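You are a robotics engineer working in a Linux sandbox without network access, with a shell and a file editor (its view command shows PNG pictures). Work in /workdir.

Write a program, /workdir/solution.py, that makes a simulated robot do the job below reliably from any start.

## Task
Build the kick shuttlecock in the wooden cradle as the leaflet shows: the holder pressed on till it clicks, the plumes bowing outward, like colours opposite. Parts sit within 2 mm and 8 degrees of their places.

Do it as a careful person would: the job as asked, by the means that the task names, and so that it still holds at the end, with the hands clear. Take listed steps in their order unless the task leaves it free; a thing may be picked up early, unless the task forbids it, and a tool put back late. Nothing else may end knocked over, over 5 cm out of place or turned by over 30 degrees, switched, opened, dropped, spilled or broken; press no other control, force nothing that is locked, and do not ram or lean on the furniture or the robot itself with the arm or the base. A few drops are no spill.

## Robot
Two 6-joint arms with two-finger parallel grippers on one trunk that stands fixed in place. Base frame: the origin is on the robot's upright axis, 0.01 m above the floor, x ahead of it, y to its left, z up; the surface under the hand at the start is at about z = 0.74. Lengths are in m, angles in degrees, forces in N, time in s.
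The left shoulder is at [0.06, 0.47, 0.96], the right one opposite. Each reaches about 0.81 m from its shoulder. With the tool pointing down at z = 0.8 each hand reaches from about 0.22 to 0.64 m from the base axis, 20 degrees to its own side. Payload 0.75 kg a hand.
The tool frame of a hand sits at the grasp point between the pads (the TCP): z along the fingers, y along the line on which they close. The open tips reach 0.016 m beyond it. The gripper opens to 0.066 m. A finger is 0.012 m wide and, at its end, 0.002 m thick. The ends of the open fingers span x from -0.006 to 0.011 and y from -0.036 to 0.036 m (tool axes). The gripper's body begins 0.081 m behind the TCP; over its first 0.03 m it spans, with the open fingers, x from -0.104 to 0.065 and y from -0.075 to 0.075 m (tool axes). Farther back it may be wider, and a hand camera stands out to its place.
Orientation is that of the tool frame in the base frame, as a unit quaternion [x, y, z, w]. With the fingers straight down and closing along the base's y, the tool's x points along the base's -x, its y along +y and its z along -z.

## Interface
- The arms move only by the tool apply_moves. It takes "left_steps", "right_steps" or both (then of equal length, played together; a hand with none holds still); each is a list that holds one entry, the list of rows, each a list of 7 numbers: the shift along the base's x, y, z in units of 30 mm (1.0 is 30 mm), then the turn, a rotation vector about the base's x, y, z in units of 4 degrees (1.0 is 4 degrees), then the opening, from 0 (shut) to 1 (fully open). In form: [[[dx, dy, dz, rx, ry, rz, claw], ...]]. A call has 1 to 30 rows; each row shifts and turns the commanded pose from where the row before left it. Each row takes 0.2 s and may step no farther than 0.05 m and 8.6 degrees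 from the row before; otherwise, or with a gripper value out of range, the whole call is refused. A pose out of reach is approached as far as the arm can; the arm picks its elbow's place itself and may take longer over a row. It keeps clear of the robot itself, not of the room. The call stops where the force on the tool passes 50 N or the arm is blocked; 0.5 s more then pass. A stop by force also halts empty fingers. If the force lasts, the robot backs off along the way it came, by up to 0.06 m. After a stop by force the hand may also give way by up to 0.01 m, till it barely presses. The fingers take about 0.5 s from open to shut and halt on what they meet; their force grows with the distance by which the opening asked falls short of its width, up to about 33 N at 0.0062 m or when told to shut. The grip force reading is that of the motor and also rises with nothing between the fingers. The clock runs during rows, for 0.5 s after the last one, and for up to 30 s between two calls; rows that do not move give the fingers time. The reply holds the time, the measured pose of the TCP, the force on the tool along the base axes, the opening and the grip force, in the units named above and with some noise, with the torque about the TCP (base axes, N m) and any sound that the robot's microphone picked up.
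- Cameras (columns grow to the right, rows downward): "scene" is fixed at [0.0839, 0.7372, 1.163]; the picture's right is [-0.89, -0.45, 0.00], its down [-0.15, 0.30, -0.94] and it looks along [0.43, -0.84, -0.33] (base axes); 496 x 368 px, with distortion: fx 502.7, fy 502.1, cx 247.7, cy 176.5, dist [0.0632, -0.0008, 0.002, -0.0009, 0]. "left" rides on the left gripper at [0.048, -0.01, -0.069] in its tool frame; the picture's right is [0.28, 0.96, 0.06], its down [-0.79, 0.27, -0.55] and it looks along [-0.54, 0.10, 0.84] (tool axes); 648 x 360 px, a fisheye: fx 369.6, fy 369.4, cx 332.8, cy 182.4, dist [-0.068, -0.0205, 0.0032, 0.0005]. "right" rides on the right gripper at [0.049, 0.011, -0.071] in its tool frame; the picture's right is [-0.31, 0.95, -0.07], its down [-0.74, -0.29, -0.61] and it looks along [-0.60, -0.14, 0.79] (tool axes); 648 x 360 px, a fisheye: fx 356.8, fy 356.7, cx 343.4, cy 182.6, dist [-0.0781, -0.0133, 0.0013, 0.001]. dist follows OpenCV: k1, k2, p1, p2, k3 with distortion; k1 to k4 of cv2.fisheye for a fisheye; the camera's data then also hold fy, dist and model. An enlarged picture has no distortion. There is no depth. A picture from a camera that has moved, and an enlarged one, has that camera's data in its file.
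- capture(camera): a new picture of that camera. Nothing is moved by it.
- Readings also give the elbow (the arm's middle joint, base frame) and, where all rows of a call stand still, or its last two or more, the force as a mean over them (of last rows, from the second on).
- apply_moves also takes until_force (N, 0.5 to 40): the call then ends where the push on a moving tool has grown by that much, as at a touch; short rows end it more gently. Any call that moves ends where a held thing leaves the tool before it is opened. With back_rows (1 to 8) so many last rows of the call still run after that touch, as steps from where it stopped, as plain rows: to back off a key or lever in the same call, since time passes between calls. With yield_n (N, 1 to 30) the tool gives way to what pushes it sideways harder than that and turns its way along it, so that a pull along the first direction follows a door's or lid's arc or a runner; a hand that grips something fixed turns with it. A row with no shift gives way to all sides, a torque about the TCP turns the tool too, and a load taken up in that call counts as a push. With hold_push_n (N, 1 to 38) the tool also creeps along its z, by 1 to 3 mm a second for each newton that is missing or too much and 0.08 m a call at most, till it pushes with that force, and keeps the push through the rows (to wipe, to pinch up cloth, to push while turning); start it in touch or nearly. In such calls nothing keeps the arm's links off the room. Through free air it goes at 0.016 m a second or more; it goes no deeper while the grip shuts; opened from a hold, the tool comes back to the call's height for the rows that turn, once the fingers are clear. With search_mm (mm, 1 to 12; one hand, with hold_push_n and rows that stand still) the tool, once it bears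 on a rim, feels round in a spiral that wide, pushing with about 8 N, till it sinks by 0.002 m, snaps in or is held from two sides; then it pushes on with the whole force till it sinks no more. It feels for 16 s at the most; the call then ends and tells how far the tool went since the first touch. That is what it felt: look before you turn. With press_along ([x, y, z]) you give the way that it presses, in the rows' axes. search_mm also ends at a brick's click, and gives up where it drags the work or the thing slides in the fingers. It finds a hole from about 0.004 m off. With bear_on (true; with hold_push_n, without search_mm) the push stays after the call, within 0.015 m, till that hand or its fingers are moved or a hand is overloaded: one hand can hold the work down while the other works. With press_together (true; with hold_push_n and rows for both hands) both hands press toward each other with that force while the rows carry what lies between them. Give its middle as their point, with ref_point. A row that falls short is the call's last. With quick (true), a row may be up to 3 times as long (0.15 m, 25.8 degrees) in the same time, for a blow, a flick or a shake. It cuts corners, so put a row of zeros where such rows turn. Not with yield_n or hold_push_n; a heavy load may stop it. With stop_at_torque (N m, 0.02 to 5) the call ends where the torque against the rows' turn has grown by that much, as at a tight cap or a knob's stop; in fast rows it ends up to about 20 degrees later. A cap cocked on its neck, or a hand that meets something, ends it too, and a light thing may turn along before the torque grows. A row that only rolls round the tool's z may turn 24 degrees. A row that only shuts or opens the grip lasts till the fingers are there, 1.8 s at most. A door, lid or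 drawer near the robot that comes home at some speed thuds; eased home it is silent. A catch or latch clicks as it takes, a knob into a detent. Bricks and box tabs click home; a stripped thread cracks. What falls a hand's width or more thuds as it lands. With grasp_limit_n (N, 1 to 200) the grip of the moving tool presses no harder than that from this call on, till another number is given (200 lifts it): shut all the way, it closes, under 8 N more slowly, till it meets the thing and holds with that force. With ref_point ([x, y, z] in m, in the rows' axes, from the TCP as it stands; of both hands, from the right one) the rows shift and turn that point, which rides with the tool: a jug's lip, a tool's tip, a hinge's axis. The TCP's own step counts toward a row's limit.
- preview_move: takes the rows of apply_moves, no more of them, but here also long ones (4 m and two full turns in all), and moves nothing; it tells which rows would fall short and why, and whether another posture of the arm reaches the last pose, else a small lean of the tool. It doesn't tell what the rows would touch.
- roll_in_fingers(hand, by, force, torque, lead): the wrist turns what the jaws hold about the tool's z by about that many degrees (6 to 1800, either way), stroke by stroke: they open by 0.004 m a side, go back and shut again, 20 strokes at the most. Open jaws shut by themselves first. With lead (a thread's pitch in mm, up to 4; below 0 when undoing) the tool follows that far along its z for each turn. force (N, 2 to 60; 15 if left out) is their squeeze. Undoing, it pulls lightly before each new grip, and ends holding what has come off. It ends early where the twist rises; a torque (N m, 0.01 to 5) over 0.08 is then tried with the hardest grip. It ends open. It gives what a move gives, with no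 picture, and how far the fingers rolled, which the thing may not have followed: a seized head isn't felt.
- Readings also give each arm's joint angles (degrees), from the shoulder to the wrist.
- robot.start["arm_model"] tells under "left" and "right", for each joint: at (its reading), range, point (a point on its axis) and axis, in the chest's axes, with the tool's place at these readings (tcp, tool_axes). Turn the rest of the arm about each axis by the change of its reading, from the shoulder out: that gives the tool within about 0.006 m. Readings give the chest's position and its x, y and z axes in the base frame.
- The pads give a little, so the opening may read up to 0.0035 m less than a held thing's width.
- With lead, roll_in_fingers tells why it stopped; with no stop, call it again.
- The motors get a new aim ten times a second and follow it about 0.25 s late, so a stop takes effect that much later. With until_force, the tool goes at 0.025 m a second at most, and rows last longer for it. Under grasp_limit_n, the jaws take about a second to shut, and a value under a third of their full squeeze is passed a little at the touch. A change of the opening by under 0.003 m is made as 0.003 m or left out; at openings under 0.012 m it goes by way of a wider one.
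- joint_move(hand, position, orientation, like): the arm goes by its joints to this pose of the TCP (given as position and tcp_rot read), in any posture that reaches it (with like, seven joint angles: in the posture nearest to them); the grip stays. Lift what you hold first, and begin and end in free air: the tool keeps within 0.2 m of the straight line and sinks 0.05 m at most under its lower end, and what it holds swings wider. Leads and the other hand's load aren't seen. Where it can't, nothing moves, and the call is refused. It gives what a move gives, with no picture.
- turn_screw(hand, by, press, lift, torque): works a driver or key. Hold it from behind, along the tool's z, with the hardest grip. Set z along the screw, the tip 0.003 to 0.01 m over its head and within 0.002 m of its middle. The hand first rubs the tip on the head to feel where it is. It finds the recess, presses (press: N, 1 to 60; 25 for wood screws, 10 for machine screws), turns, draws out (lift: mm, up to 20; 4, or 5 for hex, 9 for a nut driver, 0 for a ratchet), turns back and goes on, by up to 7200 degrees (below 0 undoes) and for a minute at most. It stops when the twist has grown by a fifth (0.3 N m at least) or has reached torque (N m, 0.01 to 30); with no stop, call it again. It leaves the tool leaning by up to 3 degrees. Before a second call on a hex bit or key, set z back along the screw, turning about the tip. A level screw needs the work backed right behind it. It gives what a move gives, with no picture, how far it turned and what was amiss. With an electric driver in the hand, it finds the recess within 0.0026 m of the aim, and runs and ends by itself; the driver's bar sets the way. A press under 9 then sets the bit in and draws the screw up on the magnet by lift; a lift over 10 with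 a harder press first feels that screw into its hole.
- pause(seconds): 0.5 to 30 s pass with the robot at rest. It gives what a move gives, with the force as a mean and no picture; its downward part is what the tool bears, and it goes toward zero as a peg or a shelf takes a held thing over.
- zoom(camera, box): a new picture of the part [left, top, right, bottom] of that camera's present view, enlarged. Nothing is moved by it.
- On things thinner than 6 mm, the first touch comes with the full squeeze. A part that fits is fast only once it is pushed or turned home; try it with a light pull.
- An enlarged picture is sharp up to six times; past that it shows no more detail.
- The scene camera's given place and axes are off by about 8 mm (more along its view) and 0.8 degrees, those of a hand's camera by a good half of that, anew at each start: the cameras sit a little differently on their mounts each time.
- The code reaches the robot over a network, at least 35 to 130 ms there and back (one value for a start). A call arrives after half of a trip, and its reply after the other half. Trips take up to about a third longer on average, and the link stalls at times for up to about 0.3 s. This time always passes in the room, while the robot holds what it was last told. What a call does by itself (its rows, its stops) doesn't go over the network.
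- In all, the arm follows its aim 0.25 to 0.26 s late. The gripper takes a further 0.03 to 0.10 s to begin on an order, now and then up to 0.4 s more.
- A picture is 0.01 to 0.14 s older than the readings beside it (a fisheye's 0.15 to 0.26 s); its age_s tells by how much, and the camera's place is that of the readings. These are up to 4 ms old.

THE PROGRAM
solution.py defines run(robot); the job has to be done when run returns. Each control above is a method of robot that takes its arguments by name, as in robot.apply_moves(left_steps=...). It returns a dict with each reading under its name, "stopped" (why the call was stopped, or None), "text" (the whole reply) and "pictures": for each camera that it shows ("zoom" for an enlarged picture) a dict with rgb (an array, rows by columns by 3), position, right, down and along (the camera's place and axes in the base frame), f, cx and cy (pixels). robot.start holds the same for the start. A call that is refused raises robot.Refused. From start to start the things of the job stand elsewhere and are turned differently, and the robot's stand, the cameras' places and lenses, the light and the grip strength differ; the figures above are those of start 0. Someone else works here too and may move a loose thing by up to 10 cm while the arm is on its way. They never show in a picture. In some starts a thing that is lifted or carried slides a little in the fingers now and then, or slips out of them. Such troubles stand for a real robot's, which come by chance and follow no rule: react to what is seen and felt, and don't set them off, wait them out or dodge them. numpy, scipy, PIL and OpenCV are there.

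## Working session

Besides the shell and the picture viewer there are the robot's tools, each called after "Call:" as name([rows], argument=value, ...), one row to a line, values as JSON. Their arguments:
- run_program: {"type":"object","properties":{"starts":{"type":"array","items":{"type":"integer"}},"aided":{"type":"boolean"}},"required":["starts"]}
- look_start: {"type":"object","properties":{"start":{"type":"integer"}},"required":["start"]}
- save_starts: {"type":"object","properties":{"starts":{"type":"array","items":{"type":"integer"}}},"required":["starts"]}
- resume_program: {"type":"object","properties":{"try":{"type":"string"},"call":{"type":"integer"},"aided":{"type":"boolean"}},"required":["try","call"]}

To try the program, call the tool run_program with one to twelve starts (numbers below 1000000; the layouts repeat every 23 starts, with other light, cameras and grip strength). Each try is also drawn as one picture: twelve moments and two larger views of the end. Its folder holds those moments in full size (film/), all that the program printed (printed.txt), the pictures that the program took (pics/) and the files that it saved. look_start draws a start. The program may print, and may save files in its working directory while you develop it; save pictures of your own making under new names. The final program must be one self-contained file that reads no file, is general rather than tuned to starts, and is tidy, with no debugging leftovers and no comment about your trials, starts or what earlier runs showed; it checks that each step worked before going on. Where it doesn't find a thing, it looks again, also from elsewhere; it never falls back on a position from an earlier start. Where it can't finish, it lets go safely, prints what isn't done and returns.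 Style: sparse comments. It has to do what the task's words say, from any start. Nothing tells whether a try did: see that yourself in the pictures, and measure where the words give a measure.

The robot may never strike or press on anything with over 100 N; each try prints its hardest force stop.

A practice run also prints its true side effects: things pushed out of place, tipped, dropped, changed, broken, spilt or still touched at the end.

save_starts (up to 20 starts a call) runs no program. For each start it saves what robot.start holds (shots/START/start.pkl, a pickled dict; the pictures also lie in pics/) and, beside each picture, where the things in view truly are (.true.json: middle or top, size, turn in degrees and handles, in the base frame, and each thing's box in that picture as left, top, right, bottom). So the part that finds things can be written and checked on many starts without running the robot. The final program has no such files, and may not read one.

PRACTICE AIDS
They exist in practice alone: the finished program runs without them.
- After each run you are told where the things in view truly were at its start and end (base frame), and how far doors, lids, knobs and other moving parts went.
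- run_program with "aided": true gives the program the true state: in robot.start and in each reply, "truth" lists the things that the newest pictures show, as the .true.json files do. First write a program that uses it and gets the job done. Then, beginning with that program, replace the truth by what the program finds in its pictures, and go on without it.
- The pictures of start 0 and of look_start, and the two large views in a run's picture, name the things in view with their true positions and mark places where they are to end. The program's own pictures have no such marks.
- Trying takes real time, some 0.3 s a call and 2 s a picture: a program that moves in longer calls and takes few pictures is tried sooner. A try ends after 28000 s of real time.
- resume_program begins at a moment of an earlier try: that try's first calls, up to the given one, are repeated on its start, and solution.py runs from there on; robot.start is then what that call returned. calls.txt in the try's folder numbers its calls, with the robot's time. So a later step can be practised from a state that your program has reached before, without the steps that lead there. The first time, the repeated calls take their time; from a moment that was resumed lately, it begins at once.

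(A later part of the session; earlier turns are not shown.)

```bash
cd /workdir && cat src/h_job.py
```

```text
# ---------------------------------------------------------------- the bench

SURVEY = np.radians([
    (15, -5, 110, -10, 70, -70), (15, 5, 110, -35, 35, -50), (15, 40, 40, 30, 115, -25), (15, 25, 75, -10, 110, -10),
    (60, 45, 40, -40, 80, -10), (50, 15, 85, 10, 85, -45), (50, 0, 115, 40, 40, -5), (20, 15, 90, 20, 90, 10),
    (15, 5, 100, 10, 100, 20), (15, 5, 105, 35, 45, 25), (60, 15, 80, -15, 100, 30), (35, 35, 50, 10, 60, 105),
    (70, 30, 60, -40, 95, 145)])
SPIN = turn('z', np.arange(0, 360, 15) * DEG)


class Bench:
    """The arms, the parts and the room round them."""

    def __init__(self, robot):
        self.arms = {side: Arm(robot, side) for side in SIDES}
        self.arms['left'].other, self.arms['right'].other = self.arms['right'], self.arms['left']
        self.cradle, self.foot, self.holder = Cradle(), Foot(), Holder()
        self.washer = Disc('steel washer', 'steel', 13.76, 2, 9)
        self.red, self.yellow = Disc('red disc', 'red', 17.65, 3, 11), Disc('yellow disc', 'yellow', 17.65, 3, 14)
        self.plumes = [Plume(vane) for vane in ('pink', 'pink', 'green', 'green')]
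        self.parts = [self.cradle, self.foot, self.holder, self.red, self.yellow, *self.plumes, self.washer]
        self.order = [self.foot, self.washer, self.red, self.yellow, self.holder, *self.plumes]
        self.decoys, self.marks, self.table, self.room = [], None, 0.745, np.zeros((0, 3))
        self.postures, self.rng = SURVEY, np.random.default_rng(0)

    @property
    def clicked(self):
        """Whether the holder has clicked, which makes it one with the foot and the discs."""
        return any(arm.clicked for arm in self.arms.values())

    def known(self):
        return [p for p in self.parts if p.T is not None] + self.decoys

    def loose(self):
        return [p for p in self.order if p.T is not None and p.seat is None and not p.hand]

    def seated(self):
        return [p for p in self.order if p.seat is not None]

    def where(self, part):
        return self.arms[part.hand].T @ part.T if part.hand else part.T

    def skin(self, part):
        return apply(self.where(part), part.shape.skin * part.scale)

    def seats(self, part):
        """What a part goes on, and its free seats there."""
        if part not in self.plumes:
            base, floor = (self.cradle, FLOOR) if part is self.foot or self.clicked else (self.foot, 0)
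            return base, shifted(SPIN[::6 if part is self.holder else 1], (floor + part.level) * part.mm * UP)
        seats = part.sockets[part.vane == 'pink'::2]
        taken = [p.seat for p in self.seated() if p is not part]
        return self.holder, np.array([T for T in seats if not any(np.allclose(T, other) for other in taken)])

    def seat_of(self, part):
        """The seat in which a part sits, or None."""
        base, seats = self.seats(part)
        for seat, miss in zip(seats, between(seats, inv(base.T) @ part.T)):
            if norm(miss[:2]) < 3 * MM and abs(miss[2]) < 2 * MM and norm(miss[3:6 if part in self.plumes else 5]) < part.lean * DEG:
                return seat
        return None

    def displaced(self, views):
        """The parts, from the top of the stack down, that the views do not show in their seats."""
        seated, out = self.seated(), []
        doubts = {p: SEATED if p in self.plumes else FIRM / 3 for p in seated}
        fit({self.cradle: FIXED, **doubts}, showing(views, self.foot.T[:3, 3] + 0.04 * UP), 3 * MM, self.known(), 1.5 * MM)
        log('  stack', snap('stack', showing(views, self.foot.T[:3, 3] + 0.04 * UP)[::-1]))  # dev
        for part in seated[::-1]:
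            log('   ', part.name, part.match, part.seen, between(part.seat, inv(self.seats(part)[0].T) @ part.T) / MD)  # dev
            if part.belied(FAIR) or self.seat_of(part) is None:
                out.append(part)
            if part not in self.plumes and (self.clicked or part not in out):
                break
        return out

    def survey(self):
        """Looks over the work area with both hands, each time from other places, and maps what is there."""
        views, postures = [], self.postures
        self.postures = SURVEY + self.rng.normal(0, [5, 2, 2, 6, 5, 10], SURVEY.shape) * DEG
        for arm in self.arms.values():
            self.go(arm.other, PARK)
            self.spread(arm, OPEN)
            for q in postures[self.space(arm).clearance(postures) > 0.9 * AMPLE]:
                if strain(arm.chain, q) < HOPELESS:
                    self.go(arm, q)
                    views.append(arm.zoom(np.array([0, -0.1, 1]), 0.6))
        if self.marks is None:
            self.marks = calibrate(list(self.arms.values()), views)
        for part in self.displaced(views) if self.seated() else ():
            part.seat = None
        self.recognise(views)
        colour_map.cache_clear()
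        blurred_map.cache_clear()
        self.room = room_points(height_map(views, self.table, [p for p in self.parts if p.T is not None]), self.table, self.marks)
        keep_views(self, views)  # dev

    def recognise(self, views):
        """Finds the cradle and each loose part in these views."""
        first = self.cradle.T is None
        for part in self.parts[not first:]:
            twins = [p for p in self.parts if p.name == part.name and p.seat is None]
            if part in twins[:1]:
                others = [p for p in self.known() if p not in twins]
                hints = [T for p in twins for T in (p.T, *p.aims) if T is not None]
                count = len(twins) + (2 - len(self.decoys[:2])) * (part is self.washer)
                found = part.search(views, self.table - (0.02 if part is self.cradle else 0.004), others, hints, count, first)
                for twin in twins:
                    twin.T = None
                for twin, body in zip(twins, self.washers(found) if part is self.washer else found):
                    twin.T, twin.scale = part.upright(body.T), body.scale
            if self.cradle.T is None:
                raise Trouble('the cradle is not to be seen')
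            self.table = self.cradle.T[2, 3]
        if first:
            known = [p for p in self.parts if p.T is not None]
            scale = np.median([p.scale for p in known])
            for part in self.parts:
                part.scale = scale
            for part in known:
                fit({part: freedom(part.T)}, showing(views, part.T[:3, 3]), 2 * MM, known)
            yaw = np.arctan2(self.cradle.T[1, 0], self.cradle.T[0, 0])
            self.cradle.T = self.cradle.T @ turn('z', wrap(yaw, np.pi / 2) - yaw)
            self.table = self.cradle.T[2, 3]

    def washers(self, found):
        """The washer lies beside the coloured discs; steel discs that lie beside each other belong to another kit."""
        def beside(body, others):
            return sum(norm(o.T[:3, 3] - body.T[:3, 3]) < 0.082 for o in others if o is not body and o.T is not None)

        steel = [b for b in found if b.match > SURE] + self.decoys
        merit = {b: b.match - GOOD + beside(b, (self.red, self.yellow)) / 5 - beside(b, steel) / 2 for b in found}
        best = [b for b in sorted(found, key=merit.get) if merit[b] > 0 and b.match > 0.5][-1:]
        self.decoys = [b for b in steel if b not in best]
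        return best

    def space(self, arm, part=None, beside=None, opening=None):
        """The room of an arm as things stand or, given a part, for pinching that; beside stands for the other arm."""
        points, load = [self.room], None
        for body in self.known():
            if body is not part and body.hand == arm.side:
                load = apply(body.T, thinned(body.shape.skin * body.scale, 5 * MM))
            elif body is not part:
                points.append(self.skin(body))
        if beside is not None or not part:
            points.append(arm_points(arm.other, arm.other.q) if beside is None else beside)
        narrow = round(part.opening - STROKE if part else arm.gap, 3)
        wide = max(opening or narrow + STROKE * bool(part), narrow)
        return Space(arm, self.table, np.concatenate(points), hand_shape(wide, wide - narrow), load)

    def cramped(self, arm, opening=None):
        return self.space(arm, opening=opening).clearance(arm.q[None])[0] < AMPLE / 2

    def go(self, arm, q):
        if np.isnan(q).any():
            raise Trouble(f'a pose is out of the {arm.side} arm\'s reach')
        if np.abs(q - arm.q).max() > 2 * DEG:
            for stop in self.space(arm).path(q):
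                arm.swing(stop)

    def spread(self, arm, opening):
        if opening > arm.opening and self.cramped(arm, opening):
            self.go(arm, PARK)
        arm.grip(opening)

    def watch(self, part, point, rival, poses, nearest):
        """Puts the free hand's camera where it sees a held part at the first of these tool poses, clear of all of them."""
        arm = self.arms[part.hand]
        postures = [q for q in (arm.q, *arm.chain.ik(np.array(poses))) if not np.isnan(q).any()]
        screens = [Body(hand_shape(round(arm.gap, 3)), poses[0])] + [p for p in self.plumes if p.seat is not None]
        heights = np.linspace(0, 1, 12) ** 2 * 2 * part.shape.middle[2] / MM
        marks = np.r_[apply(poses[0] @ part.T, [part.axis_at(h)[:3, 3] for h in heights]), point + square(12, 0) * MM]
        room = cKDTree(self.room)

        def hides(eye):
            hidden = room.query(np.linspace(marks, eye, 40), distance_upper_bound=4 * MM)[0].min(0) < 1
            for body in screens:
                local = apply(inv(body.T), np.r_[marks, [eye]]) / body.scale
                hidden |= body.shape.crossed(local[:-1], local[-1], 2.5 * MM).any(1)
            return hidden

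        self.spread(arm.other, OPEN)
        space = self.space(arm.other, beside=np.concatenate([arm_points(arm, q) for q in postures]))
        self.go(arm.other, space.viewpoint(point, rival, hides, nearest))


# ---------------------------------------------------------------- handling the parts

HOVER = 0.024


class Lost(Trouble):
    def __init__(self, part):
        super().__init__(f'the {part.name} is not where it was expected')


class Handler(Bench):
    def prospects(self, part, seats):
        """For each arm and grasp, the cost of getting the part from there into one of the seats."""
        G, awkward = grasps(part).held, grasps(part).held_cost
        handover = handover_cost(part, G, G)
        best = direct = {arm: awkward + self.seating(arm, part, seats[:, None] @ G).min(0) for arm in self.arms.values()}
        for _ in range(3):
            best = {arm: np.minimum(direct[arm], awkward + (handover + best[arm.other]).min(1)) for arm in direct}
        log('  direct', np.array([d.min() for d in direct.values()]))  # dev
        return best

    def seating(self, arm, part, poses, beside=None):
        """The cost of putting a part in, for each tool pose at which it would be in its seat."""
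        return self.space(arm, part, beside).cost(shifted(poses, part.rest * part.mm * UP), HOVER + (part.entry - part.rest) * part.mm)

    def best_pick(self, part, prospects, limit=HOPELESS):
        """The cost, arm, grasp and opening of the best way to pick a part up."""
        best, skin = (limit, None, None, None), thinned(part.shape.skin * part.scale, 8 * MM)
        for askew in part.skews:
            for arm, onward in prospects.items():
                if onward.min() + abs(askew) / 8 < best[0]:
                    g = grasps(part, askew) if askew else grasps(part)
                    cost = g.first_cost + (onward - g.held_cost)[g.becomes]
                    able, space = cost < best[0], self.space(arm, part, opening=g.opening)
                    if able.any():
                        cost[able] += space.cost(part.T @ g.first[able], 0.04, 0.022)
                        able = cost < best[0]
                        cost[able] += space.shove(apply(part.T, skin), apply(part.T @ g.swing[able], skin)) / (3 * MM)
                    if cost.min() < best[0]:
                        best = cost.min(), arm, g.first[cost.argmin()], g.opening
        return best

    def look_at(self, arm, body):
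        return arm.look(apply(self.where(body), body.shape.middle), body.shape.radius + 12 * MM)

    def approach(self, arm, part, grasp):
        """From a little way off, brings the tool by sight to this pose in a part's frame; gives the part's pose."""
        body = Body(part.shape, self.where(part), part.scale)
        others = [p for p in self.known() if p is not part]
        for spread, reach, back, within in ((NEAR, 5, 16, 1.5), (FIRM, 2, 5, 1), (FIRM, 2, 0, 0.6), (FIRM, 2, 0, 0.8)):
            view = self.look_at(arm, body)
            fit({body: spread}, [view], reach * MM, others, 0.01 * MM)
            log('  close', part.name, body.match, round(body.seen), between(self.where(part), body.T) / MD, snap('close', [view]))  # dev
            if body.belied(FAIR if spread is NEAR else FAINT):
                raise Lost(part)
            goal = backed(body.T @ grasp, back * MM)
            lowest = apply(goal, np.concatenate(hand_shape(arm.opening).pieces))[:, 2].min()
            arm.settle(shifted(goal, max(self.table + 0.2 * MM - lowest, 0) * UP), PINCH, within * MM, 5)
        return body.T

    def close_on(self, arm, part, grasp):
        T = self.approach(arm, part, grasp)
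        arm.grip(0, part.squeeze)
        part.T, part.hand = inv(arm.T) @ T, arm.side
        part.T = part.pinched()

    def refit(self, part, views, reach, wobble, starts, stack=()):
        """Fits a part and the stack to the views; where the part matches badly, it is tried from other starts too."""
        doubts = {part: HELD if part.hand else SEATED, **{p: FIXED if p is self.cradle else FIRM for p in stack}}
        first, best, choice = {p: p.T for p in doubts}, -1, None
        for k, T in enumerate([part.T, *starts]):
            for p in doubts:
                p.T = T if p is part else first[p]
            fit(doubts, views, (10 + k % 2 * 10) * MM if k else reach, self.known(), wobble)
            if part.merit > best:
                best, choice = part.merit + 0.05, {p: (p.T, p.match, p.seen) for p in doubts}
            if choice[part][1] > SURE - k / 300:
                break
        for p in doubts:
            p.T, p.match, p.seen = choice[p]
        log('  refit', part.name, part.match, round(part.seen), k, np.array([p.match for p in stack]), np.ravel([v.shift / MM for v in views]).round(1), snap(part.name, views, doubts if k else None, wobble))  # dev

    def check_hold(self, part, watched=False):
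        """Finds how a part lies in the fingers, from more sides while that is not clear."""
        arm, expected = self.arms[part.hand], part.T
        views = [self.look_at(a, part) for a in (arm, arm.other)[:1 + watched]]
        while part.fills(arm.gap):
            self.refit(part, views, 5 * MM, np.array([0.01, 1.5, 1.5])[:len(views)] * MM, part.slips((1, 30, 120)[len(views) - 1]))
            log('  hold', arm.gap / MM, between(expected, part.T) / MD, 'pinch', part.pivot / MM)  # dev
< truncated lines 278-319 >
...) > 0.9 * AMPLE:
                if self.space(giver.other, part, arm_points(giver, q[0, k], False)).clearance(p[:, k]).min() > 0.9 * AMPLE:
                    log('handover', cost[k], q[0, k] / DEG, p[0, k] / DEG, places[k], apply(grasp, PINCH) / MM)  # dev
                    return q[0, k]
        raise Trouble(f'there is no room to hand the {part.name} over')

    def hand_over(self, part, grasp):
        """Passes a part to the other hand, unless that sees it lie otherwise than was planned for."""
        giver, posture = self.arms[part.hand], self.meeting(part, grasp)
        taker, planned = giver.other, part.T @ grasp
        self.go(taker, PARK)
        taker.grip(part.opening)
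        self.go(giver, posture)
        self.go(taker, taker.chain.ik(backed(giver.T @ planned, 0.05)))
        self.check_hold(part, True)
        change = between(planned, part.T @ grasp)
        if norm(change[:3]) < 12 * MM and norm(change[3:]) < 10 * DEG:
            self.go(taker, taker.chain.ik(backed(giver.T @ planned, 0.05)))
            self.close_on(taker, part, grasp)
            giver.grip(part.opening)
            giver.glide(backed(giver.T, 0.045))
            self.check_hold(part, True)

    def regrasp(self, part, seats, prospects):
        """Hands a part to and fro until it can go into one of the seats; gives that seat's number."""
        for _ in range(6):
            arm = self.arms[part.hand]
            direct = self.seating(arm, part, seats @ inv(part.T))
            taken = self.takings(part, prospects[arm.other])
            log('  direct or taken', direct.min(), taken.min())  # dev
            if direct.min() < min(taken.min() + 0.5, HOPELESS):
                return direct.argmin()
            if taken.min() < HOPELESS:
                self.hand_over(part, grasps(part).held[taken.argmin()])
        raise Trouble(f'no grasp gets the {part.name} into its place')

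    def put_down(self, part):
        """Lays a held part on a free spot of the table, as flat as the grasp allows."""
        arm = self.arms[part.hand]
        self.go(arm.other, PARK)
        space = self.space(arm, part)
        spots = box(np.arange(0.35, 0.6, 0.03), np.arange(-0.3, 0.31, 0.03), [self.table])
        spots = spots[abs(norm((spots - arm.chain.shoulder)[:, :2]) - 0.48) < 0.14]
        room = np.minimum(cKDTree(space.points[:, :2]).query(spots[:, :2])[0], part.shape.radius + 0.04)
        spot, heading, lean = grid(np.argsort(-room)[:6], np.arange(0, 360, 20) * DEG, np.arange(-50, 51, 10) * DEG)
        T = pose(p=spots[spot]) @ turn('z', heading) @ turn('y', np.pi + lean) @ pose(p=-apply(part.T, part.shape.middle))
        solid = np.r_[apply(part.T, part.shape.skin * part.scale), space.corners]
        height = self.table + 1.5 * MM - apply(T, solid)[..., 2].min(1)
        T = shifted(T, np.outer(height, UP))
        cost = space.cost(T, 0.04) + 300 * (height - height.min()) + 60 * (room.max() - room[spot])
        log('put down', part.name, cost.min(), T[cost.argmin(), :3, 2:].T.ravel(), height[cost.argmin()], room.max())  # dev
        if cost.min() > HOPELESS:
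            raise Trouble(f'there is no room to put the {part.name} down')
        self.go(arm, arm.chain.ik(shifted(T[cost.argmin()], 0.04 * UP)))
        arm.settle(T[cost.argmin()], PINCH, 2 * MM, 3)
        part.T, part.hand = self.where(part), None
        arm.grip(part.opening + STROKE)
        arm.glide(short_of(arm.T))

    def free_hands(self, keep=()):
        """Gets the hands clear of things; a part that is still held is looked at anew if it is one to keep, else put down."""
        held = {self.arms[p.hand]: p for p in self.parts if p.hand}
        for arm in sorted(self.arms.values(), key=held.__contains__):
            if arm in held and not held[arm].fills(arm.gap):
                part = held.pop(arm)
                part.T = part.hand = None
            if arm not in held and not arm.opening:
                arm.grip(round(max(arm.gap, 3 * MM) + STROKE, 3))
            if self.cramped(arm):
                arm.glide(shifted(arm.T, 0.03 * UP) if arm in held else short_of(arm.T))
        for arm, part in held.items():
            if part in keep:
                self.check_hold(part)
            else:
                self.put_down(part)


# ---------------------------------------------------------------- the job

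PATIENCE = 10


class Job(Handler):
    def due(self):
        """The like parts of the first step that is not done."""
        rest = [p for p in self.order if p.seat is None]
        return [p for p in rest if p.name == rest[0].name]

    def measure(self, part, base, seat, reach, earlier=()):
        """Fits a part and the stack to a picture from each hand; gives its offset from the seat, and the pictures."""
        middle = (self.where(part)[:3, 3] + apply(base.T, seat[:3, 3])) / 2 + min(part.shape.middle[2], 0.04) * UP
        views = [arm.look(middle, min(part.shape.radius + 0.03, 0.075)) for arm in self.arms.values()]
        stack = [self.cradle] + [p for p in self.seated() if p in (self.foot, self.yellow, self.holder)][-2:]
        self.refit(part, [*earlier, *views], reach, 1.5 * MM, part.slips(20) if part.hand else part.aims, stack)
        if part.match < FAIR or part.hand and not part.fills(self.arms[part.hand].gap):
            raise Lost(part)
        if base.belied(FAINT):
            raise Lost(base)
        miss = between(seat, inv(base.T) @ self.where(part))
        log('    off', miss / MD, *([self.arms[part.hand].wrench[:3], part.pivot / MM] if part.hand else []))  # dev
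        return miss, {view.side: view for view in views}

    def insert(self, part, base, seat):
        """Brings a held part down to where it is let go or pressed, while the other hand watches."""
        arm, entry, rest = self.arms[part.hand], part.entry * part.mm, part.rest * part.mm
        mouth = apply(base.T, seat[:3, 3] + entry * UP)

        def goal(height):
            return base.T @ shifted(seat, height * UP) @ inv(part.T)

        def new_view(rival, earlier=()):
            self.watch(part, mouth, rival, [goal(entry), goal(rest), backed(goal(rest), 0.045), goal(entry + HOVER)], 0.085)
            return self.measure(part, base, seat, 5 * MM, earlier)[1][arm.other.side]

        def step(height, within, tries, earlier=()):
            target = goal(height)
            if height < entry:
                target = shifted(arm.T, apply(target, part.T[:3, 3]) - self.where(part)[:3, 3])
            elif self.seating(arm, part, goal(0), arm_points(arm.other, arm.other.q)) > 2 * planned + 4:
                raise Trouble(f'the {part.name} has turned in the fingers')
            arm.settle(target, part.T[:3, 3], np.array(within) * MM, tries)
            return self.measure(part, base, seat, 1.5 * MM, earlier)

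        def lined_up(side):
            miss = step(rest if rest > entry else entry + 2.5 * MM, (0.45, 0.45, 1), 6, [side])[0]
            return norm(miss[:2]) < 0.6 * MM and miss[2] < entry + 4 * MM

        def enters():
            for _ in range(2):
                miss = step(entry - 4 * MM, (1, 1, 1.5), 1)[0]
                if miss[2] < entry - min(entry / 5, 2 * MM) and norm(miss[:2]) < 2.2 * MM:
                    return True
                if norm(miss[:2]) > 1.5 * MM:
                    break
            return norm(miss[:2]) < 0.8 * MM and part is self.holder

        planned = self.seating(arm, part, goal(0))
        hover = shifted(goal(entry + HOVER), base.T[:3, :2] @ (2.5 * seat[:2, 3]))
        self.go(arm.other, PARK)
        self.go(arm, arm.chain.ik(hover))
        new_view(apply(goal(entry), arm.mount[:3, 3]))
        log('insert', part.name, arm.side, planned, arm.q / DEG, arm.other.q / DEG)  # dev
        for _ in range(4):
            side = step(entry + 8 * MM, (2, 2, 3), 4)[1][arm.other.side]
            new_view(side.T[:3, 3], [side])
            if any(lined_up(side) for _ in range(4)) and (rest > entry or enters()):
                break
        else:
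            raise Trouble(f'the {part.name} does not go in')
        if part in self.plumes:
            arm.glide(shifted(arm.T, apply(goal(0), part.T[:3, 3]) - self.where(part)[:3, 3]))

    def release(self, part, base, seat):
        """Lets go of a part and draws back; the holder is pressed till it clicks, the foot if it lies on the ring."""
        arm, pinch = self.arms[part.hand], part.pivot

        def offset():
            part.T = part.aims[0]
            return self.measure(part, base, seat, 3 * MM)[0]

        def press(force, point, spot):
            """Presses with a point of the tool on a spot of the part; tells whether the tool has slid off that."""
            goal = apply(base.T @ seat, spot)
            arm.press(point, force, (goal - apply(arm.T, point)) * [1, 1, 0.6])
            return apply(arm.T, point)[2] < goal[2] - 3 * MM

        part.T, part.hand = self.where(part), None
        if part is self.holder:
            press(11, PINCH, pinch)
        arm.grip(part.opening)
        for force in (22, 28, 32) if part is self.foot else ():
            if offset()[2] < 1.2 * MM:
                break
            arm.grip(0)
            press(force, PINCH, pinch)
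            arm.grip(part.opening)
        arm.glide(backed(arm.T, 0.045))
        on_pin = np.all(abs(offset()) < doubt((2, 2, 7), 5)[:6])
        if part is self.holder and on_pin and not self.clicked:
            tip = min(TIPS, key=lambda point: arm.T[2, :3] @ point)
            above = pose(arm.T[:3, :3], apply(part.T, part.top) + 1.5 * MM * UP) @ pose(p=-tip)
            arm.grip(0)
            self.approach(arm, part, inv(part.T) @ above)
            any(press(force, tip, part.top) or self.clicked for force in (12, 22, 30, 38))
            arm.glide(backed(arm.T, 0.03))
            offset()
        if self.seat_of(part) is None:
            raise Trouble(f'the {part.name} is not in its place')

    def easiest_pick(self, part, limit=HOPELESS):
        return self.best_pick(part, {arm: grasps(part).held_cost for arm in self.arms.values()}, limit)

    def in_the_way(self, part):
        """Whether a part lies loose where the shuttlecock is built."""
        return part in self.loose() and norm(self.skin(part)[:, :2] - self.cradle.T[:2, 3]).min() < 21 * part.mm

    def hemmed_in(self, part):
        """Whether a loose plume will be much harder to pick up from under those that go in before it."""
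        if part not in self.plumes or part not in self.loose():
            return False
        crown = self.cradle.T @ shifted(part.sockets, (FLOOR + self.holder.level) * part.mm * UP)
        room, limit = self.room, self.easiest_pick(part)[0] + 3.5
        self.room = np.concatenate([room, *apply(crown[[1, 3] + [0] * (part.vane == 'green')], part.shape.skin * part.scale)])
        later, self.room = self.easiest_pick(part, limit)[0], room
        log('  hemmed', part.name, limit, later) if later >= limit else 0  # dev
        return limit <= later < HOPELESS

    def set_aside(self, part):
        self.take(part, *self.easiest_pick(part))
        self.lift(part)
        self.put_down(part)
        self.survey()

    def mount(self, choices):
        """Puts one of these like parts in its place; the far socket is filled before the near one."""
        base, seats = self.seats(choices[0])
        seats = seats[seats[:, 0, 3] > seats[:, 0, 3].max() - MM]
        part = max(choices, key=lambda p: bool(p.hand))
        prospects = self.prospects(part, base.T @ seats)
        if not part.hand:
            choices = [p for p in choices if self.in_the_way(p)] or choices
            picks = {p: self.best_pick(p, prospects) for p in choices if p.T is not None}
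            if not picks:
                raise Trouble(f'the {part.name} is not to be seen')
            part = min(picks, key=lambda p: picks[p][0])
            self.take(part, *picks[part])
            misses = norm(between(base.T @ seats, self.where(part)) / doubt(6, 15)[:6])
            if part is self.holder and self.clicked and misses.min() < 1:
                return self.release(part, base, seats[misses.argmin()])
            self.lift(part)
        seat = seats[self.regrasp(part, base.T @ seats, prospects)]
        checkpoint(self, 'held ' + part.name)  # dev
        part.aims = base.T @ seat @ part.outcomes()
        self.insert(part, base, seat)
        self.release(part, base, seat)
        for arm in self.arms.values():
            arm.failures.clear()

    def tick_off(self):
        """Notes which of the parts that are due have been seen in their seats."""
        for part in (p for p in self.loose() if p in self.due()):
            if part not in self.plumes:
                yaw = angle_about(part.T[:3, 2], part.T[:3, 0], self.cradle.T[:3, 0])
                part.T = part.T @ turn('z', yaw if part.shape.round else yaw - wrap(yaw, np.pi / 2))
            part.seat = self.seat_of(part)
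            checkpoint(self, 'done ' + part.name) if part.seat is not None else 0  # dev

    def build(self, setbacks):
        """Takes stock, goes through the leaflet's steps from the first that is not done, and takes stock again."""
        self.free_hands(self.due() if setbacks % 3 else ())
        if not any(p.hand for p in self.parts):
            if not DEV.pop('known', False):  # dev
              self.survey()  # dedent
            self.tick_off()
            for part in self.order:
                if part not in self.due() and (self.in_the_way(part) or setbacks < 4 and self.hemmed_in(part)):
                    self.set_aside(part)
        if self.due():
            while self.due():
                self.mount(self.due())
                self.tick_off()
            self.survey()
            self.tick_off()
        for part in self.due():
            raise Trouble(f'the {part.name} has not stayed in its place')

    def withdraw(self):
        self.free_hands()
        for arm in self.arms.values():
            self.go(arm, PARK)
            arm.grip(OPEN)


def run(robot):
    Job = dev_job  # dev
    job, failures = Job(robot), Counter()

    def works(action, *arguments):
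        try:
            action(*arguments)
        except (Trouble, robot.Refused, ValueError) as trouble:
            print('Trouble:', trouble)
            log('TROUBLE', trouble, where_raised())  # dev
            for arm in job.arms.values():
                arm.failures.append(arm.T)
            return False
        return True

    while not works(job.build, failures[len(job.seated())]):
        failures[len(job.seated())] += 1
        if max(failures.values()) == PATIENCE:
            break
    if not any(works(job.withdraw) for _ in range(4)):
        print('Not done: the hands are not clear.')
    missing = [p.name for p in job.order if p.seat is None]
    print('Not done: ' + ', '.join(missing) if missing else 'The shuttlecock is built.')
```

```bash
cd /workdir && cat src/b_arm.py
```

```text
# ---------------------------------------------------------------- arms and their cameras

OPEN = 0.066
MOVE_NOISE = np.repeat([0.33 * MM, 0.15 * DEG], 3)
STIFFNESS = np.array([200, 235, 290, 43, 56, 10])
# Bend of each joint for each metre that the upper arm and forearm reach out, and for a level hand.
SAG = np.array([(0, 0, 0), (2.5, 2.1, 0.31), (0, 1.45, 0.1), (0, 0, 0.55), (0, 0, 0.42), (0, 0, 0)]) * DEG


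class View:
    """An undistorted picture; T is the camera's pose (x right, y down, z along the view)."""

    def __init__(self, picture, arm, q):
        self.rgb, self.f = picture['rgb'], picture['f']
        self.centre = np.array([picture['cx'], picture['cy']])
        self.size = np.array(self.rgb.shape[1::-1])
        self.shift = np.zeros(3)
        self.number = new_picture()  # dev
        self.side = arm.side
        self.joints = {arm.side: q, arm.other.side: arm.other.q}
        self.gaps = {a.side: a.gap for a in (arm, arm.other)}
        self.locate(arm)

    def locate(self, arm):
        self.tools = {a.side: a.chain.fk(self.joints[a.side]) for a in (arm, arm.other)}
        self.T, self.white = self.tools[arm.side] @ arm.mount, arm.white

    @property
    @lru_cache(8)
    def image(self):
        return cv2.GaussianBlur(self.rgb / np.float32(self.white), (0, 0), 0.6)

    @cached_property
    def clear(self):
        """1 where the picture shows the room, 0 where a hand is in the way."""
        uv = np.transpose(grid(*(np.arange(3.5, n, 8) for n in self.size)))
        hidden = self.behind_hands(self.T[:3, 3] + self.ray(uv)).reshape(len(np.arange(3.5, self.size[0], 8)), -1).T
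        return cv2.resize(cv2.erode(np.uint8(~hidden), None), tuple(self.size))

    def project(self, points):
        local = (np.asarray(points) - self.T[:3, 3] - self.shift) @ self.T[:3, :3]
        return self.f * local[..., :2] / np.maximum(local[..., 2:], 1e-4) + self.centre

    def ray(self, uv):
        xy = (np.asarray(uv) - self.centre) / self.f
        return unit(np.concatenate([xy, np.ones_like(xy[..., :1])], axis=-1)) @ self.T[:3, :3].T

    def behind_hands(self, points):
        hidden = np.zeros(len(points), bool)
        for side, T in self.tools.items():
            crossed = hand_shape(self.gaps[side]).crossed(apply(inv(T), points), apply(inv(T), self.T[:3, 3]), 0.6 * MM)
            hidden |= crossed[:, :FINGER_PIECES if side == self.side else None].any(1)
        return hidden


class Arm:
    """One arm: its calibration, its last readings and the pose it was last told."""

    def __init__(self, robot, side):
        self.robot, self.side, self.other = robot, side, None
        self.nominal = Chain(robot.start, side)
        self.lens = robot.start['pictures'][side]
        self.given_mount = inv(self.nominal.tool) @ self.picture_pose(self.lens)
        self.correct(np.zeros(18))
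        self.white = np.full(3, 210.0)
        self.opening, self.clicked, self.failures = OPEN, False, []
        self.read(robot.start)
        self.anchor(0)

    def correct(self, error):
        """Sets the errors of the joints' zeros, of the arm's base and of the camera's mount."""
        self.error = error
        self.chain = Chain(self.robot.start, self.side, error[:6], error[6:12])
        self.mount = nudged(self.given_mount, error[12:])

    @staticmethod
    def picture_pose(picture):
        axes = np.transpose([picture['right'], picture['down'], picture['along']])
        return pose(rot(rotvec(axes)), picture['position'])

    def read(self, reply):
        T = pose(Rotation.from_quat(reply[self.side + '_tcp_rot']).as_matrix(), reply[self.side + '_position'])
        q = np.radians(reply[self.side + '_joint angles'])[Chain.USED]
        weight = np.repeat([20.0, 1.0], 3)
        J = self.nominal.jacobian(q) * weight[:, None]
        self.q = q + np.linalg.solve(J.T @ J + np.eye(6), J.T @ (weight * between(self.nominal.fk(q), T)))
        self.gap = reply[self.side + '_finger_gap']
        self.wrench = np.r_[reply[self.side + '_contact_force'], reply[self.side + '_torque']]
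        self.clicked |= 'snap' in str(reply.get('heard'))

    @property
    def T(self):
        return self.chain.fk(self.q)

    def sag(self, q):
        """How far the arm's own weight bends each joint."""
        shoulder, elbow, wrist = self.nominal.links(q)
        levers = SAG @ [elbow - shoulder, wrist - elbow, self.nominal.fk(q)[:3, 2]]
        return dot(np.cross(UP, levers), self.nominal.jacobian(q)[3:].T)

    def slack(self, q):
        """Half of each joint's dead band, which grows with its load."""
        out = norm((self.nominal.links(q)[2] - self.nominal.shoulder)[:2])
        return np.array([0.28, 0.25 + 1.7 * out ** 2, 0.42, 0.12, 0.09, 0.26]) * DEG

    @property
    def aim(self):
        return self.nominal.refine(self.command, self.q)

    @property
    def lead(self):
        """How far each joint's aim is ahead of it."""
        return self.aim + self.sag(self.q) - self.q

    def anchor(self, lead):
        """Works out the commanded pose, which the robot does not tell."""
        self.command = self.nominal.fk(self.q - self.sag(self.q) + lead)
        self.forget_bands()

    def jitter(self, shifts, turns):
        """The joints' covariance after so many shifts and turns of the commanded pose."""
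        noise = inv(self.nominal.jacobian(self.q)) * MOVE_NOISE
        return noise * np.repeat([shifts, turns], 3) @ noise.T

    def forget_bands(self):
        slack, middle = self.slack(self.q), self.jitter(9, 2) + np.eye(6) * (0.1 * DEG) ** 2
        self.band = np.outer([-1, 1], slack)
        self.doubt = np.tile(middle, (2, 2)) + np.kron(2 * np.eye(2) - 1, np.diag(slack / 4) ** 2)

    def play(self, poses, free=True, **options):
        """Sends the commanded pose through these poses, one row each; a free move tells about the dead bands."""
        before, aim, command = self.q, self.aim, self.command
        for first in range(0, len(poses), 30):
            rows, told = [], self.command
            for T in poses[first:first + 30]:
                step = between(told, T)
                step = np.r_[step[:3].round(4), (step[3:] / DEG).round(1) * DEG]
                told = nudged(told, step)
                rows.append(np.r_[step[:3] / 0.03, step[3:] / (4 * DEG), self.opening / OPEN].tolist())
            reply = self.robot.apply_moves(**{self.side + '_steps': [rows]}, **options)
            self.read(reply)
            self.command = told
            note(reply, self)  # dev
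            if reply['stopped'] or 'out of reach' in reply['text'] or np.abs(self.lead).max() > 12 * DEG:
                self.anchor(-self.wrench @ self.nominal.jacobian(self.q) / STIFFNESS * [0.5, 1, 1, 0, 0, 0])
                raise Trouble(f'the {self.side} arm was stopped: {reply["stopped"] or "out of reach"}')
        record(self, before, aim, len(poses))  # dev
        if free:
            self.learn_bands(self.q - before, self.aim - aim, norm(between(command, self.command)[3:]) > 0.05 * DEG)

    def learn_bands(self, moved, told, turned):
        """Kalman step: a joint that has just moved rests at the edge of its dead band."""
        if np.abs(moved).max() > 10 * DEG:
            self.forget_bands()
        self.doubt = self.doubt + np.tile(self.jitter(0.4, 2 * turned), (2, 2)) + np.eye(12) * (0.03 * DEG) ** 2
        lead, way = self.lead, np.sign(moved) * (np.abs(moved) > 0.09 * DEG) * (moved * told > 0)
        side, joint = np.nonzero([(way < 0) | (way == 0) & (lead < self.band[0]), (way > 0) | (way == 0) & (lead > self.band[1])])
        k = 6 * side + joint
        overshoot = np.minimum(0.08 * DEG + 0.03 * abs(moved), 0.5 * DEG)
        gain = self.doubt[:, k] @ inv(self.doubt[np.ix_(k, k)] + (self.jitter(1, 0) + np.diag(overshoot ** 2))[np.ix_(joint, joint)])
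        band = self.band + (gain @ (lead[joint] - self.band[side, joint])).reshape(2, 6)
        self.doubt = self.doubt - gain @ self.doubt[k]
        bias = 0.15 * band.mean(0)
        self.command, self.band = self.nominal.fk(self.aim - bias), band - bias

    def swing(self, goal):
        """Goes straight to these joint positions."""
        aim = goal - self.sag(goal) + np.clip((goal - self.q) / DEG, -1, 1) * self.slack(goal)
        fine = self.nominal.fk(np.linspace(self.aim, aim, 200))
        steps = between(fine[:-1], fine[1:])
        length = np.r_[0, np.cumsum(np.maximum(norm(steps[:, :3]) / 0.028, norm(steps[:, 3:]) / (4.5 * DEG)))]
        marks = np.linspace(0, length[-1], int(length[-1]) + 2)[1:-1]
        self.play(list(fine[np.searchsorted(length, marks)]) + [fine[-1]] * 3)

    def glide(self, goal):
        """A straight move in which each joint is told to lead by its dead band."""
        step = between(self.T, goal)
        count = int(max(norm(step[:3]) / (4 * MM), norm(step[3:]) / (2 * DEG))) + 1
        path = [self.q]
        for T in nudged(self.T, np.outer(np.r_[1:count + 1, count] / count, step)):
            path.append(self.chain.refine(T, path[-1]))
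        if np.abs(np.diff(path, axis=0)).max() > 20 * DEG:
            raise Trouble(f'a straight way is out of the {self.side} arm\'s reach')
        need = path[-1] - self.q
        lead = np.select([need < -0.1 * DEG, need > 0.1 * DEG], self.band, self.lead)
        self.play([self.nominal.fk(q - self.sag(q) + lead) for q in path])
        log('  glide off', self.side, step[:3] / MM, between(goal, self.T)[:3] / MM) if norm(between(goal, self.T)[:3]) > 7 * MM else 0  # dev

    def creep(self, point, miss, within):
        """A small move of a point of the tool: the pure shift with the least expected error."""
        rng = np.random.default_rng(0)
        J = self.chain.jacobian(self.q)
        effect = J[:3] - skew(self.T[:3, :3] @ point) @ J[3:]
        told = inv(self.nominal.jacobian(self.aim))[:, :3]
        luck = rng.multivariate_normal(np.zeros(12), self.doubt, 16, check_valid='ignore').reshape(-1, 2, 6)
        luck += rng.normal(0, MOVE_NOISE[:3], (16, 1, 3)) @ told.T
        room = self.band - self.lead + np.r_[luck, -luck]
        best = np.zeros((1, 3))
        for spread in np.geomspace(norm(miss) + 4 * MM, 0.15 * MM, 5):
            shifts = np.r_[best, np.resize(best, (600, 3)) + rng.normal(0, spread, (600, 3))].round(4)
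            shifts = shifts[norm(shifts) > 0.6 * MM]
            change = (shifts @ told.T)[:, None]
            errors = ((change - np.clip(change, room[:, 0], room[:, 1])) @ effect.T - miss) / within
            cost = np.sum(errors.var(1) + 4 * errors.mean(1) ** 2, axis=1)
            best = shifts[np.argsort(cost)[:20]]
        self.play([shifted(self.command, best[0])] * 2)

    def settle(self, goal, point, within, tries):
        """Brings a point of the tool to where the goal pose has it; within is the tolerance on each axis."""
        for _ in range(tries):
            miss = apply(goal, point) - apply(self.T, point)
            if norm(miss) > 9 * MM or norm(between(self.T, goal)[3:]) > 2.5 * DEG:
                self.glide(goal)
            elif norm(miss / within) > 1:
                self.creep(point, miss, within)
            else:
                break
            if norm(self.wrench[:3]) > 18:
                break

    def grip(self, opening, force=200):
        if abs(opening - self.opening) > MM or not opening:
            self.opening = opening
            self.play([self.command] * 3, grasp_limit_n=force)

    def press(self, point, force, shift):
        """Pushes down at a point of the tool by winding up the soft joints; shift is how the work should give way."""
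        J = self.chain.jacobian(self.q)
        bend = (J[:3] - skew(self.T[:3, :3] @ point) @ J[3:]).T @ (-force * UP) / STIFFNESS + inv(J)[:, :3] @ shift
        lead, rows = self.lead, int(force / 4) + 2
        poses = list(self.nominal.fk(np.linspace(self.aim, self.aim + bend, 2 * rows)))
        self.play(poses + poses[-1:] * 2, free=False)
        log('  pressed', force, self.wrench[:3], self.T[:3, 3] / MM, shift / MM)  # dev
        poses = list(self.nominal.fk(np.linspace(self.aim, self.q - self.sag(self.q) + lead, rows)))
        self.play(poses + poses[-1:], free=False)

    def zoom(self, direction, half_angle):
        """Enlarged picture round a direction given in the camera's axes."""
        lens = self.lens
        theta = np.arccos(unit(direction)[2])
        radius = theta * (1 + np.polyval(np.r_[lens['dist'][::-1], 0], theta ** 2))
        middle = unit(direction[:2]) * radius * lens['f'] + [lens['cx'], lens['cy']]
        size = lens['rgb'].shape[1::-1]
        half = max(half_angle * lens['f'], 30)
        middle = np.clip(middle, 0, size)
        box = np.r_[np.clip(middle - half, 0, size), np.clip(middle + half, 0, size)]
        picture = self.robot.zoom(camera=self.side, box=[int(round(x)) for x in box])['pictures']['zoom']
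        return View(picture, self, self.nominal.refine(self.picture_pose(picture) @ inv(self.given_mount), self.q))

    def look(self, point, radius):
        local = apply(inv(self.T @ self.mount), point)
        return self.zoom(local, np.arctan(radius / norm(local)))


# ---------------------------------------------------------------- self-calibration

def skew(v):
    return np.cross(np.eye(3), v[..., None, :])


def nearest_point(origins, rays):
    across = np.eye(3) - rays[:, :, None] * rays[:, None, :]
    return np.linalg.solve(across.sum(0) + 1e-9 * np.eye(3), np.einsum('nij,nj->i', across, origins))


def feature_tracks(views):
    """Lists of (view number, pixel) that show one and the same point of the room."""
    sift, matcher = cv2.SIFT_create(1500, contrastThreshold=0.02), cv2.BFMatcher()
    greys = [cv2.cvtColor(v.rgb, cv2.COLOR_RGB2GRAY) for v in views]
    features = []
    for view, grey in zip(views, greys):
        brightest = np.percentile([g for v, g in zip(views, greys) if v.side == view.side], 80, axis=0)
        room = cv2.erode(np.uint8(brightest > 0.55 * np.median(brightest)), np.ones((15, 15)))
        keys, codes = sift.detectAndCompute(grey, room)
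        keep = [i for i, k in enumerate(keys) if k.size < 12]
        codes = codes[keep]
        features.append((np.array([keys[i].pt for i in keep]) - 0.25, np.sqrt(codes / codes.sum(1, keepdims=True))))
    parent = {}

    def root(node):
        while parent.setdefault(node, node) != node:
            node = parent[node]
        return node

    for i, (uv_i, codes_i) in enumerate(features):
        for j, (uv_j, codes_j) in enumerate(features[:i]):
            pairs = np.array([(a.queryIdx, a.trainIdx) for a, b in matcher.knnMatch(codes_i, codes_j, k=2)
                              if a.distance < 0.75 * b.distance])
            if len(pairs) < 16:
                continue
            a = (uv_i[pairs[:, 0]] - views[i].centre) / views[i].f
            b = (uv_j[pairs[:, 1]] - views[j].centre) / views[j].f
            _, good = cv2.findEssentialMat(a, b, np.eye(3), cv2.RANSAC, 0.999, 1 / views[i].f)
            if good is not None and good.sum() >= 14:
                for m, n in pairs[good.ravel() > 0]:
                    parent[root((i, m))] = root((j, n))
    tracks = {}
    for node in list(parent):
        tracks.setdefault(root(node), []).append((node[0], features[node[0]][0][node[1]]))
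    return [t for t in tracks.values() if len({i for i, _ in t}) == len(t) >= 3]


def camera_poses(arms, views):
    """Where the arms' models put the views, and how that changes with the arms' errors."""
    model, slope = np.zeros((len(views), 4, 4)), np.zeros((len(views), 6, 2, 18))
    for k, arm in enumerate(arms):
        own = [i for i, v in enumerate(views) if v.side == arm.side]
        q, error = np.array([views[i].joints[arm.side] for i in own]), arm.error
        model[own] = arm.chain.fk(q) @ arm.mount
        for j, step in enumerate(1e-6 * np.eye(18)):
            arm.correct(error + step)
            slope[own, :, k, j] = between(model[own], arm.chain.fk(q) @ arm.mount) / 1e-6
        arm.correct(error)
    return model, slope.reshape(-1, 36)


def calibrate(arms, views):
    """Bundle adjustment for the arms' errors; gives the points of the room that it used."""
    points, seen = [], []
    for track in feature_tracks(views):
        origins = np.array([views[i].T[:3, 3] for i, _ in track])
        rays = np.array([views[i].ray(uv) for i, uv in track])
        point = nearest_point(origins, rays)
        if dot(unit(point - origins), rays).min() > np.cos(0.12) and 0.1 < norm(point - origins).min() < 1.2:
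            seen += [(i, len(points), *((uv - views[i].centre) / views[i].f)) for i, uv in track]
            points.append(point)
    if len(points) < 60:
        raise Trouble('too few features in the pictures to calibrate the arms')
    points, seen = np.array(points), np.array(seen)
    cam, pt, xy = seen[:, 0].astype(int), seen[:, 1].astype(int), seen[:, 2:]
    gain = np.array([v.f for v in views])[cam] / 0.3
    poses, n = np.array([v.T for v in views]), len(views)
    tie = np.tile(np.repeat([1 / (0.35 * MM), 1 / (0.045 * DEG)], 3), n)
    prior = np.tile(1 / np.repeat([0.8 * DEG, 2.5 * DEG, 3 * MM, 0.25 * DEG, 4 * MM, 0.4 * DEG], 3), 2)
    for step in range(30):
        R, offset = poses[cam, :3, :3], points[pt] - poses[cam, :3, 3]
        local = np.einsum('nji,nj->ni', R, offset)
        miss = (local[:, :2] / local[:, 2:] - xy) * gain[:, None]
        weight = 1 / np.hypot(1, norm(miss) / max(1.5, 60 * 0.75 ** step))
        P = np.concatenate([np.tile(np.eye(2), (len(cam), 1, 1)), -(local[:, :2] / local[:, 2:])[..., None]], axis=2)
        P = P @ np.swapaxes(R, 1, 2) * (gain * weight / local[:, 2])[:, None, None]
        columns = np.c_[36 + 6 * cam[:, None] + np.arange(6), 36 + 6 * n + 3 * pt[:, None] + np.arange(3)]
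        J = sparse.csr_matrix((np.concatenate([-P, P @ skew(offset), P], axis=2).ravel(),
                               (np.repeat(np.arange(2 * len(cam)), 9), np.repeat(columns, 2, axis=0).ravel())))
        model, slope = camera_poses(arms, views)
        K = np.diag(np.r_[prior, tie])
        K[36:, :36] = -tie[:, None] * slope
        off = np.r_[prior * np.ravel([arm.error for arm in arms]), tie * between(model, poses).ravel()]
        H = J.T @ J + sparse.block_diag([K.T @ K, sparse.identity(points.size) * 10])
        change = -spsolve(H.tocsc(), J.T @ (miss * weight[:, None]).ravel() + np.r_[K.T @ off, np.zeros(points.size)])
        for arm, part in zip(arms, change[:36].reshape(2, 18)):
            arm.correct(arm.error + part)
        poses = nudged(poses, change[36:36 + 6 * n].reshape(n, 6))
        points = points + change[36 + 6 * n:].reshape(-1, 3)
    for arm in arms:
        own = [v for v in views if v.side == arm.side]
        pixels = np.concatenate([cv2.blur(v.rgb, (4, 4))[::4, ::4].reshape(-1, 3) for v in own]).astype(float)
        paleness = pixels[:, :2].mean(1) + pixels.min(1)
        arm.white = np.median(pixels[paleness >= np.percentile(paleness, 96)], axis=0)
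        for view in own:
            view.locate(arm)
        log(arm.side, arm.error / np.repeat([DEG, DEG, MM, DEG, MM, DEG], 3), arm.white)  # dev
    log('calib', len(points), np.median(norm(miss)), off[36:].reshape(-1, 6).std(0))  # dev
    for view, T in zip(views, poses):
        view.T = T
    if np.median(norm(miss)) > 2:
        for arm in arms:
            arm.correct(np.zeros(18))
        raise Trouble('the calibration of the arms does not fit the pictures')
    return points[np.bincount(pt, norm(miss) < 2) >= 3]
```

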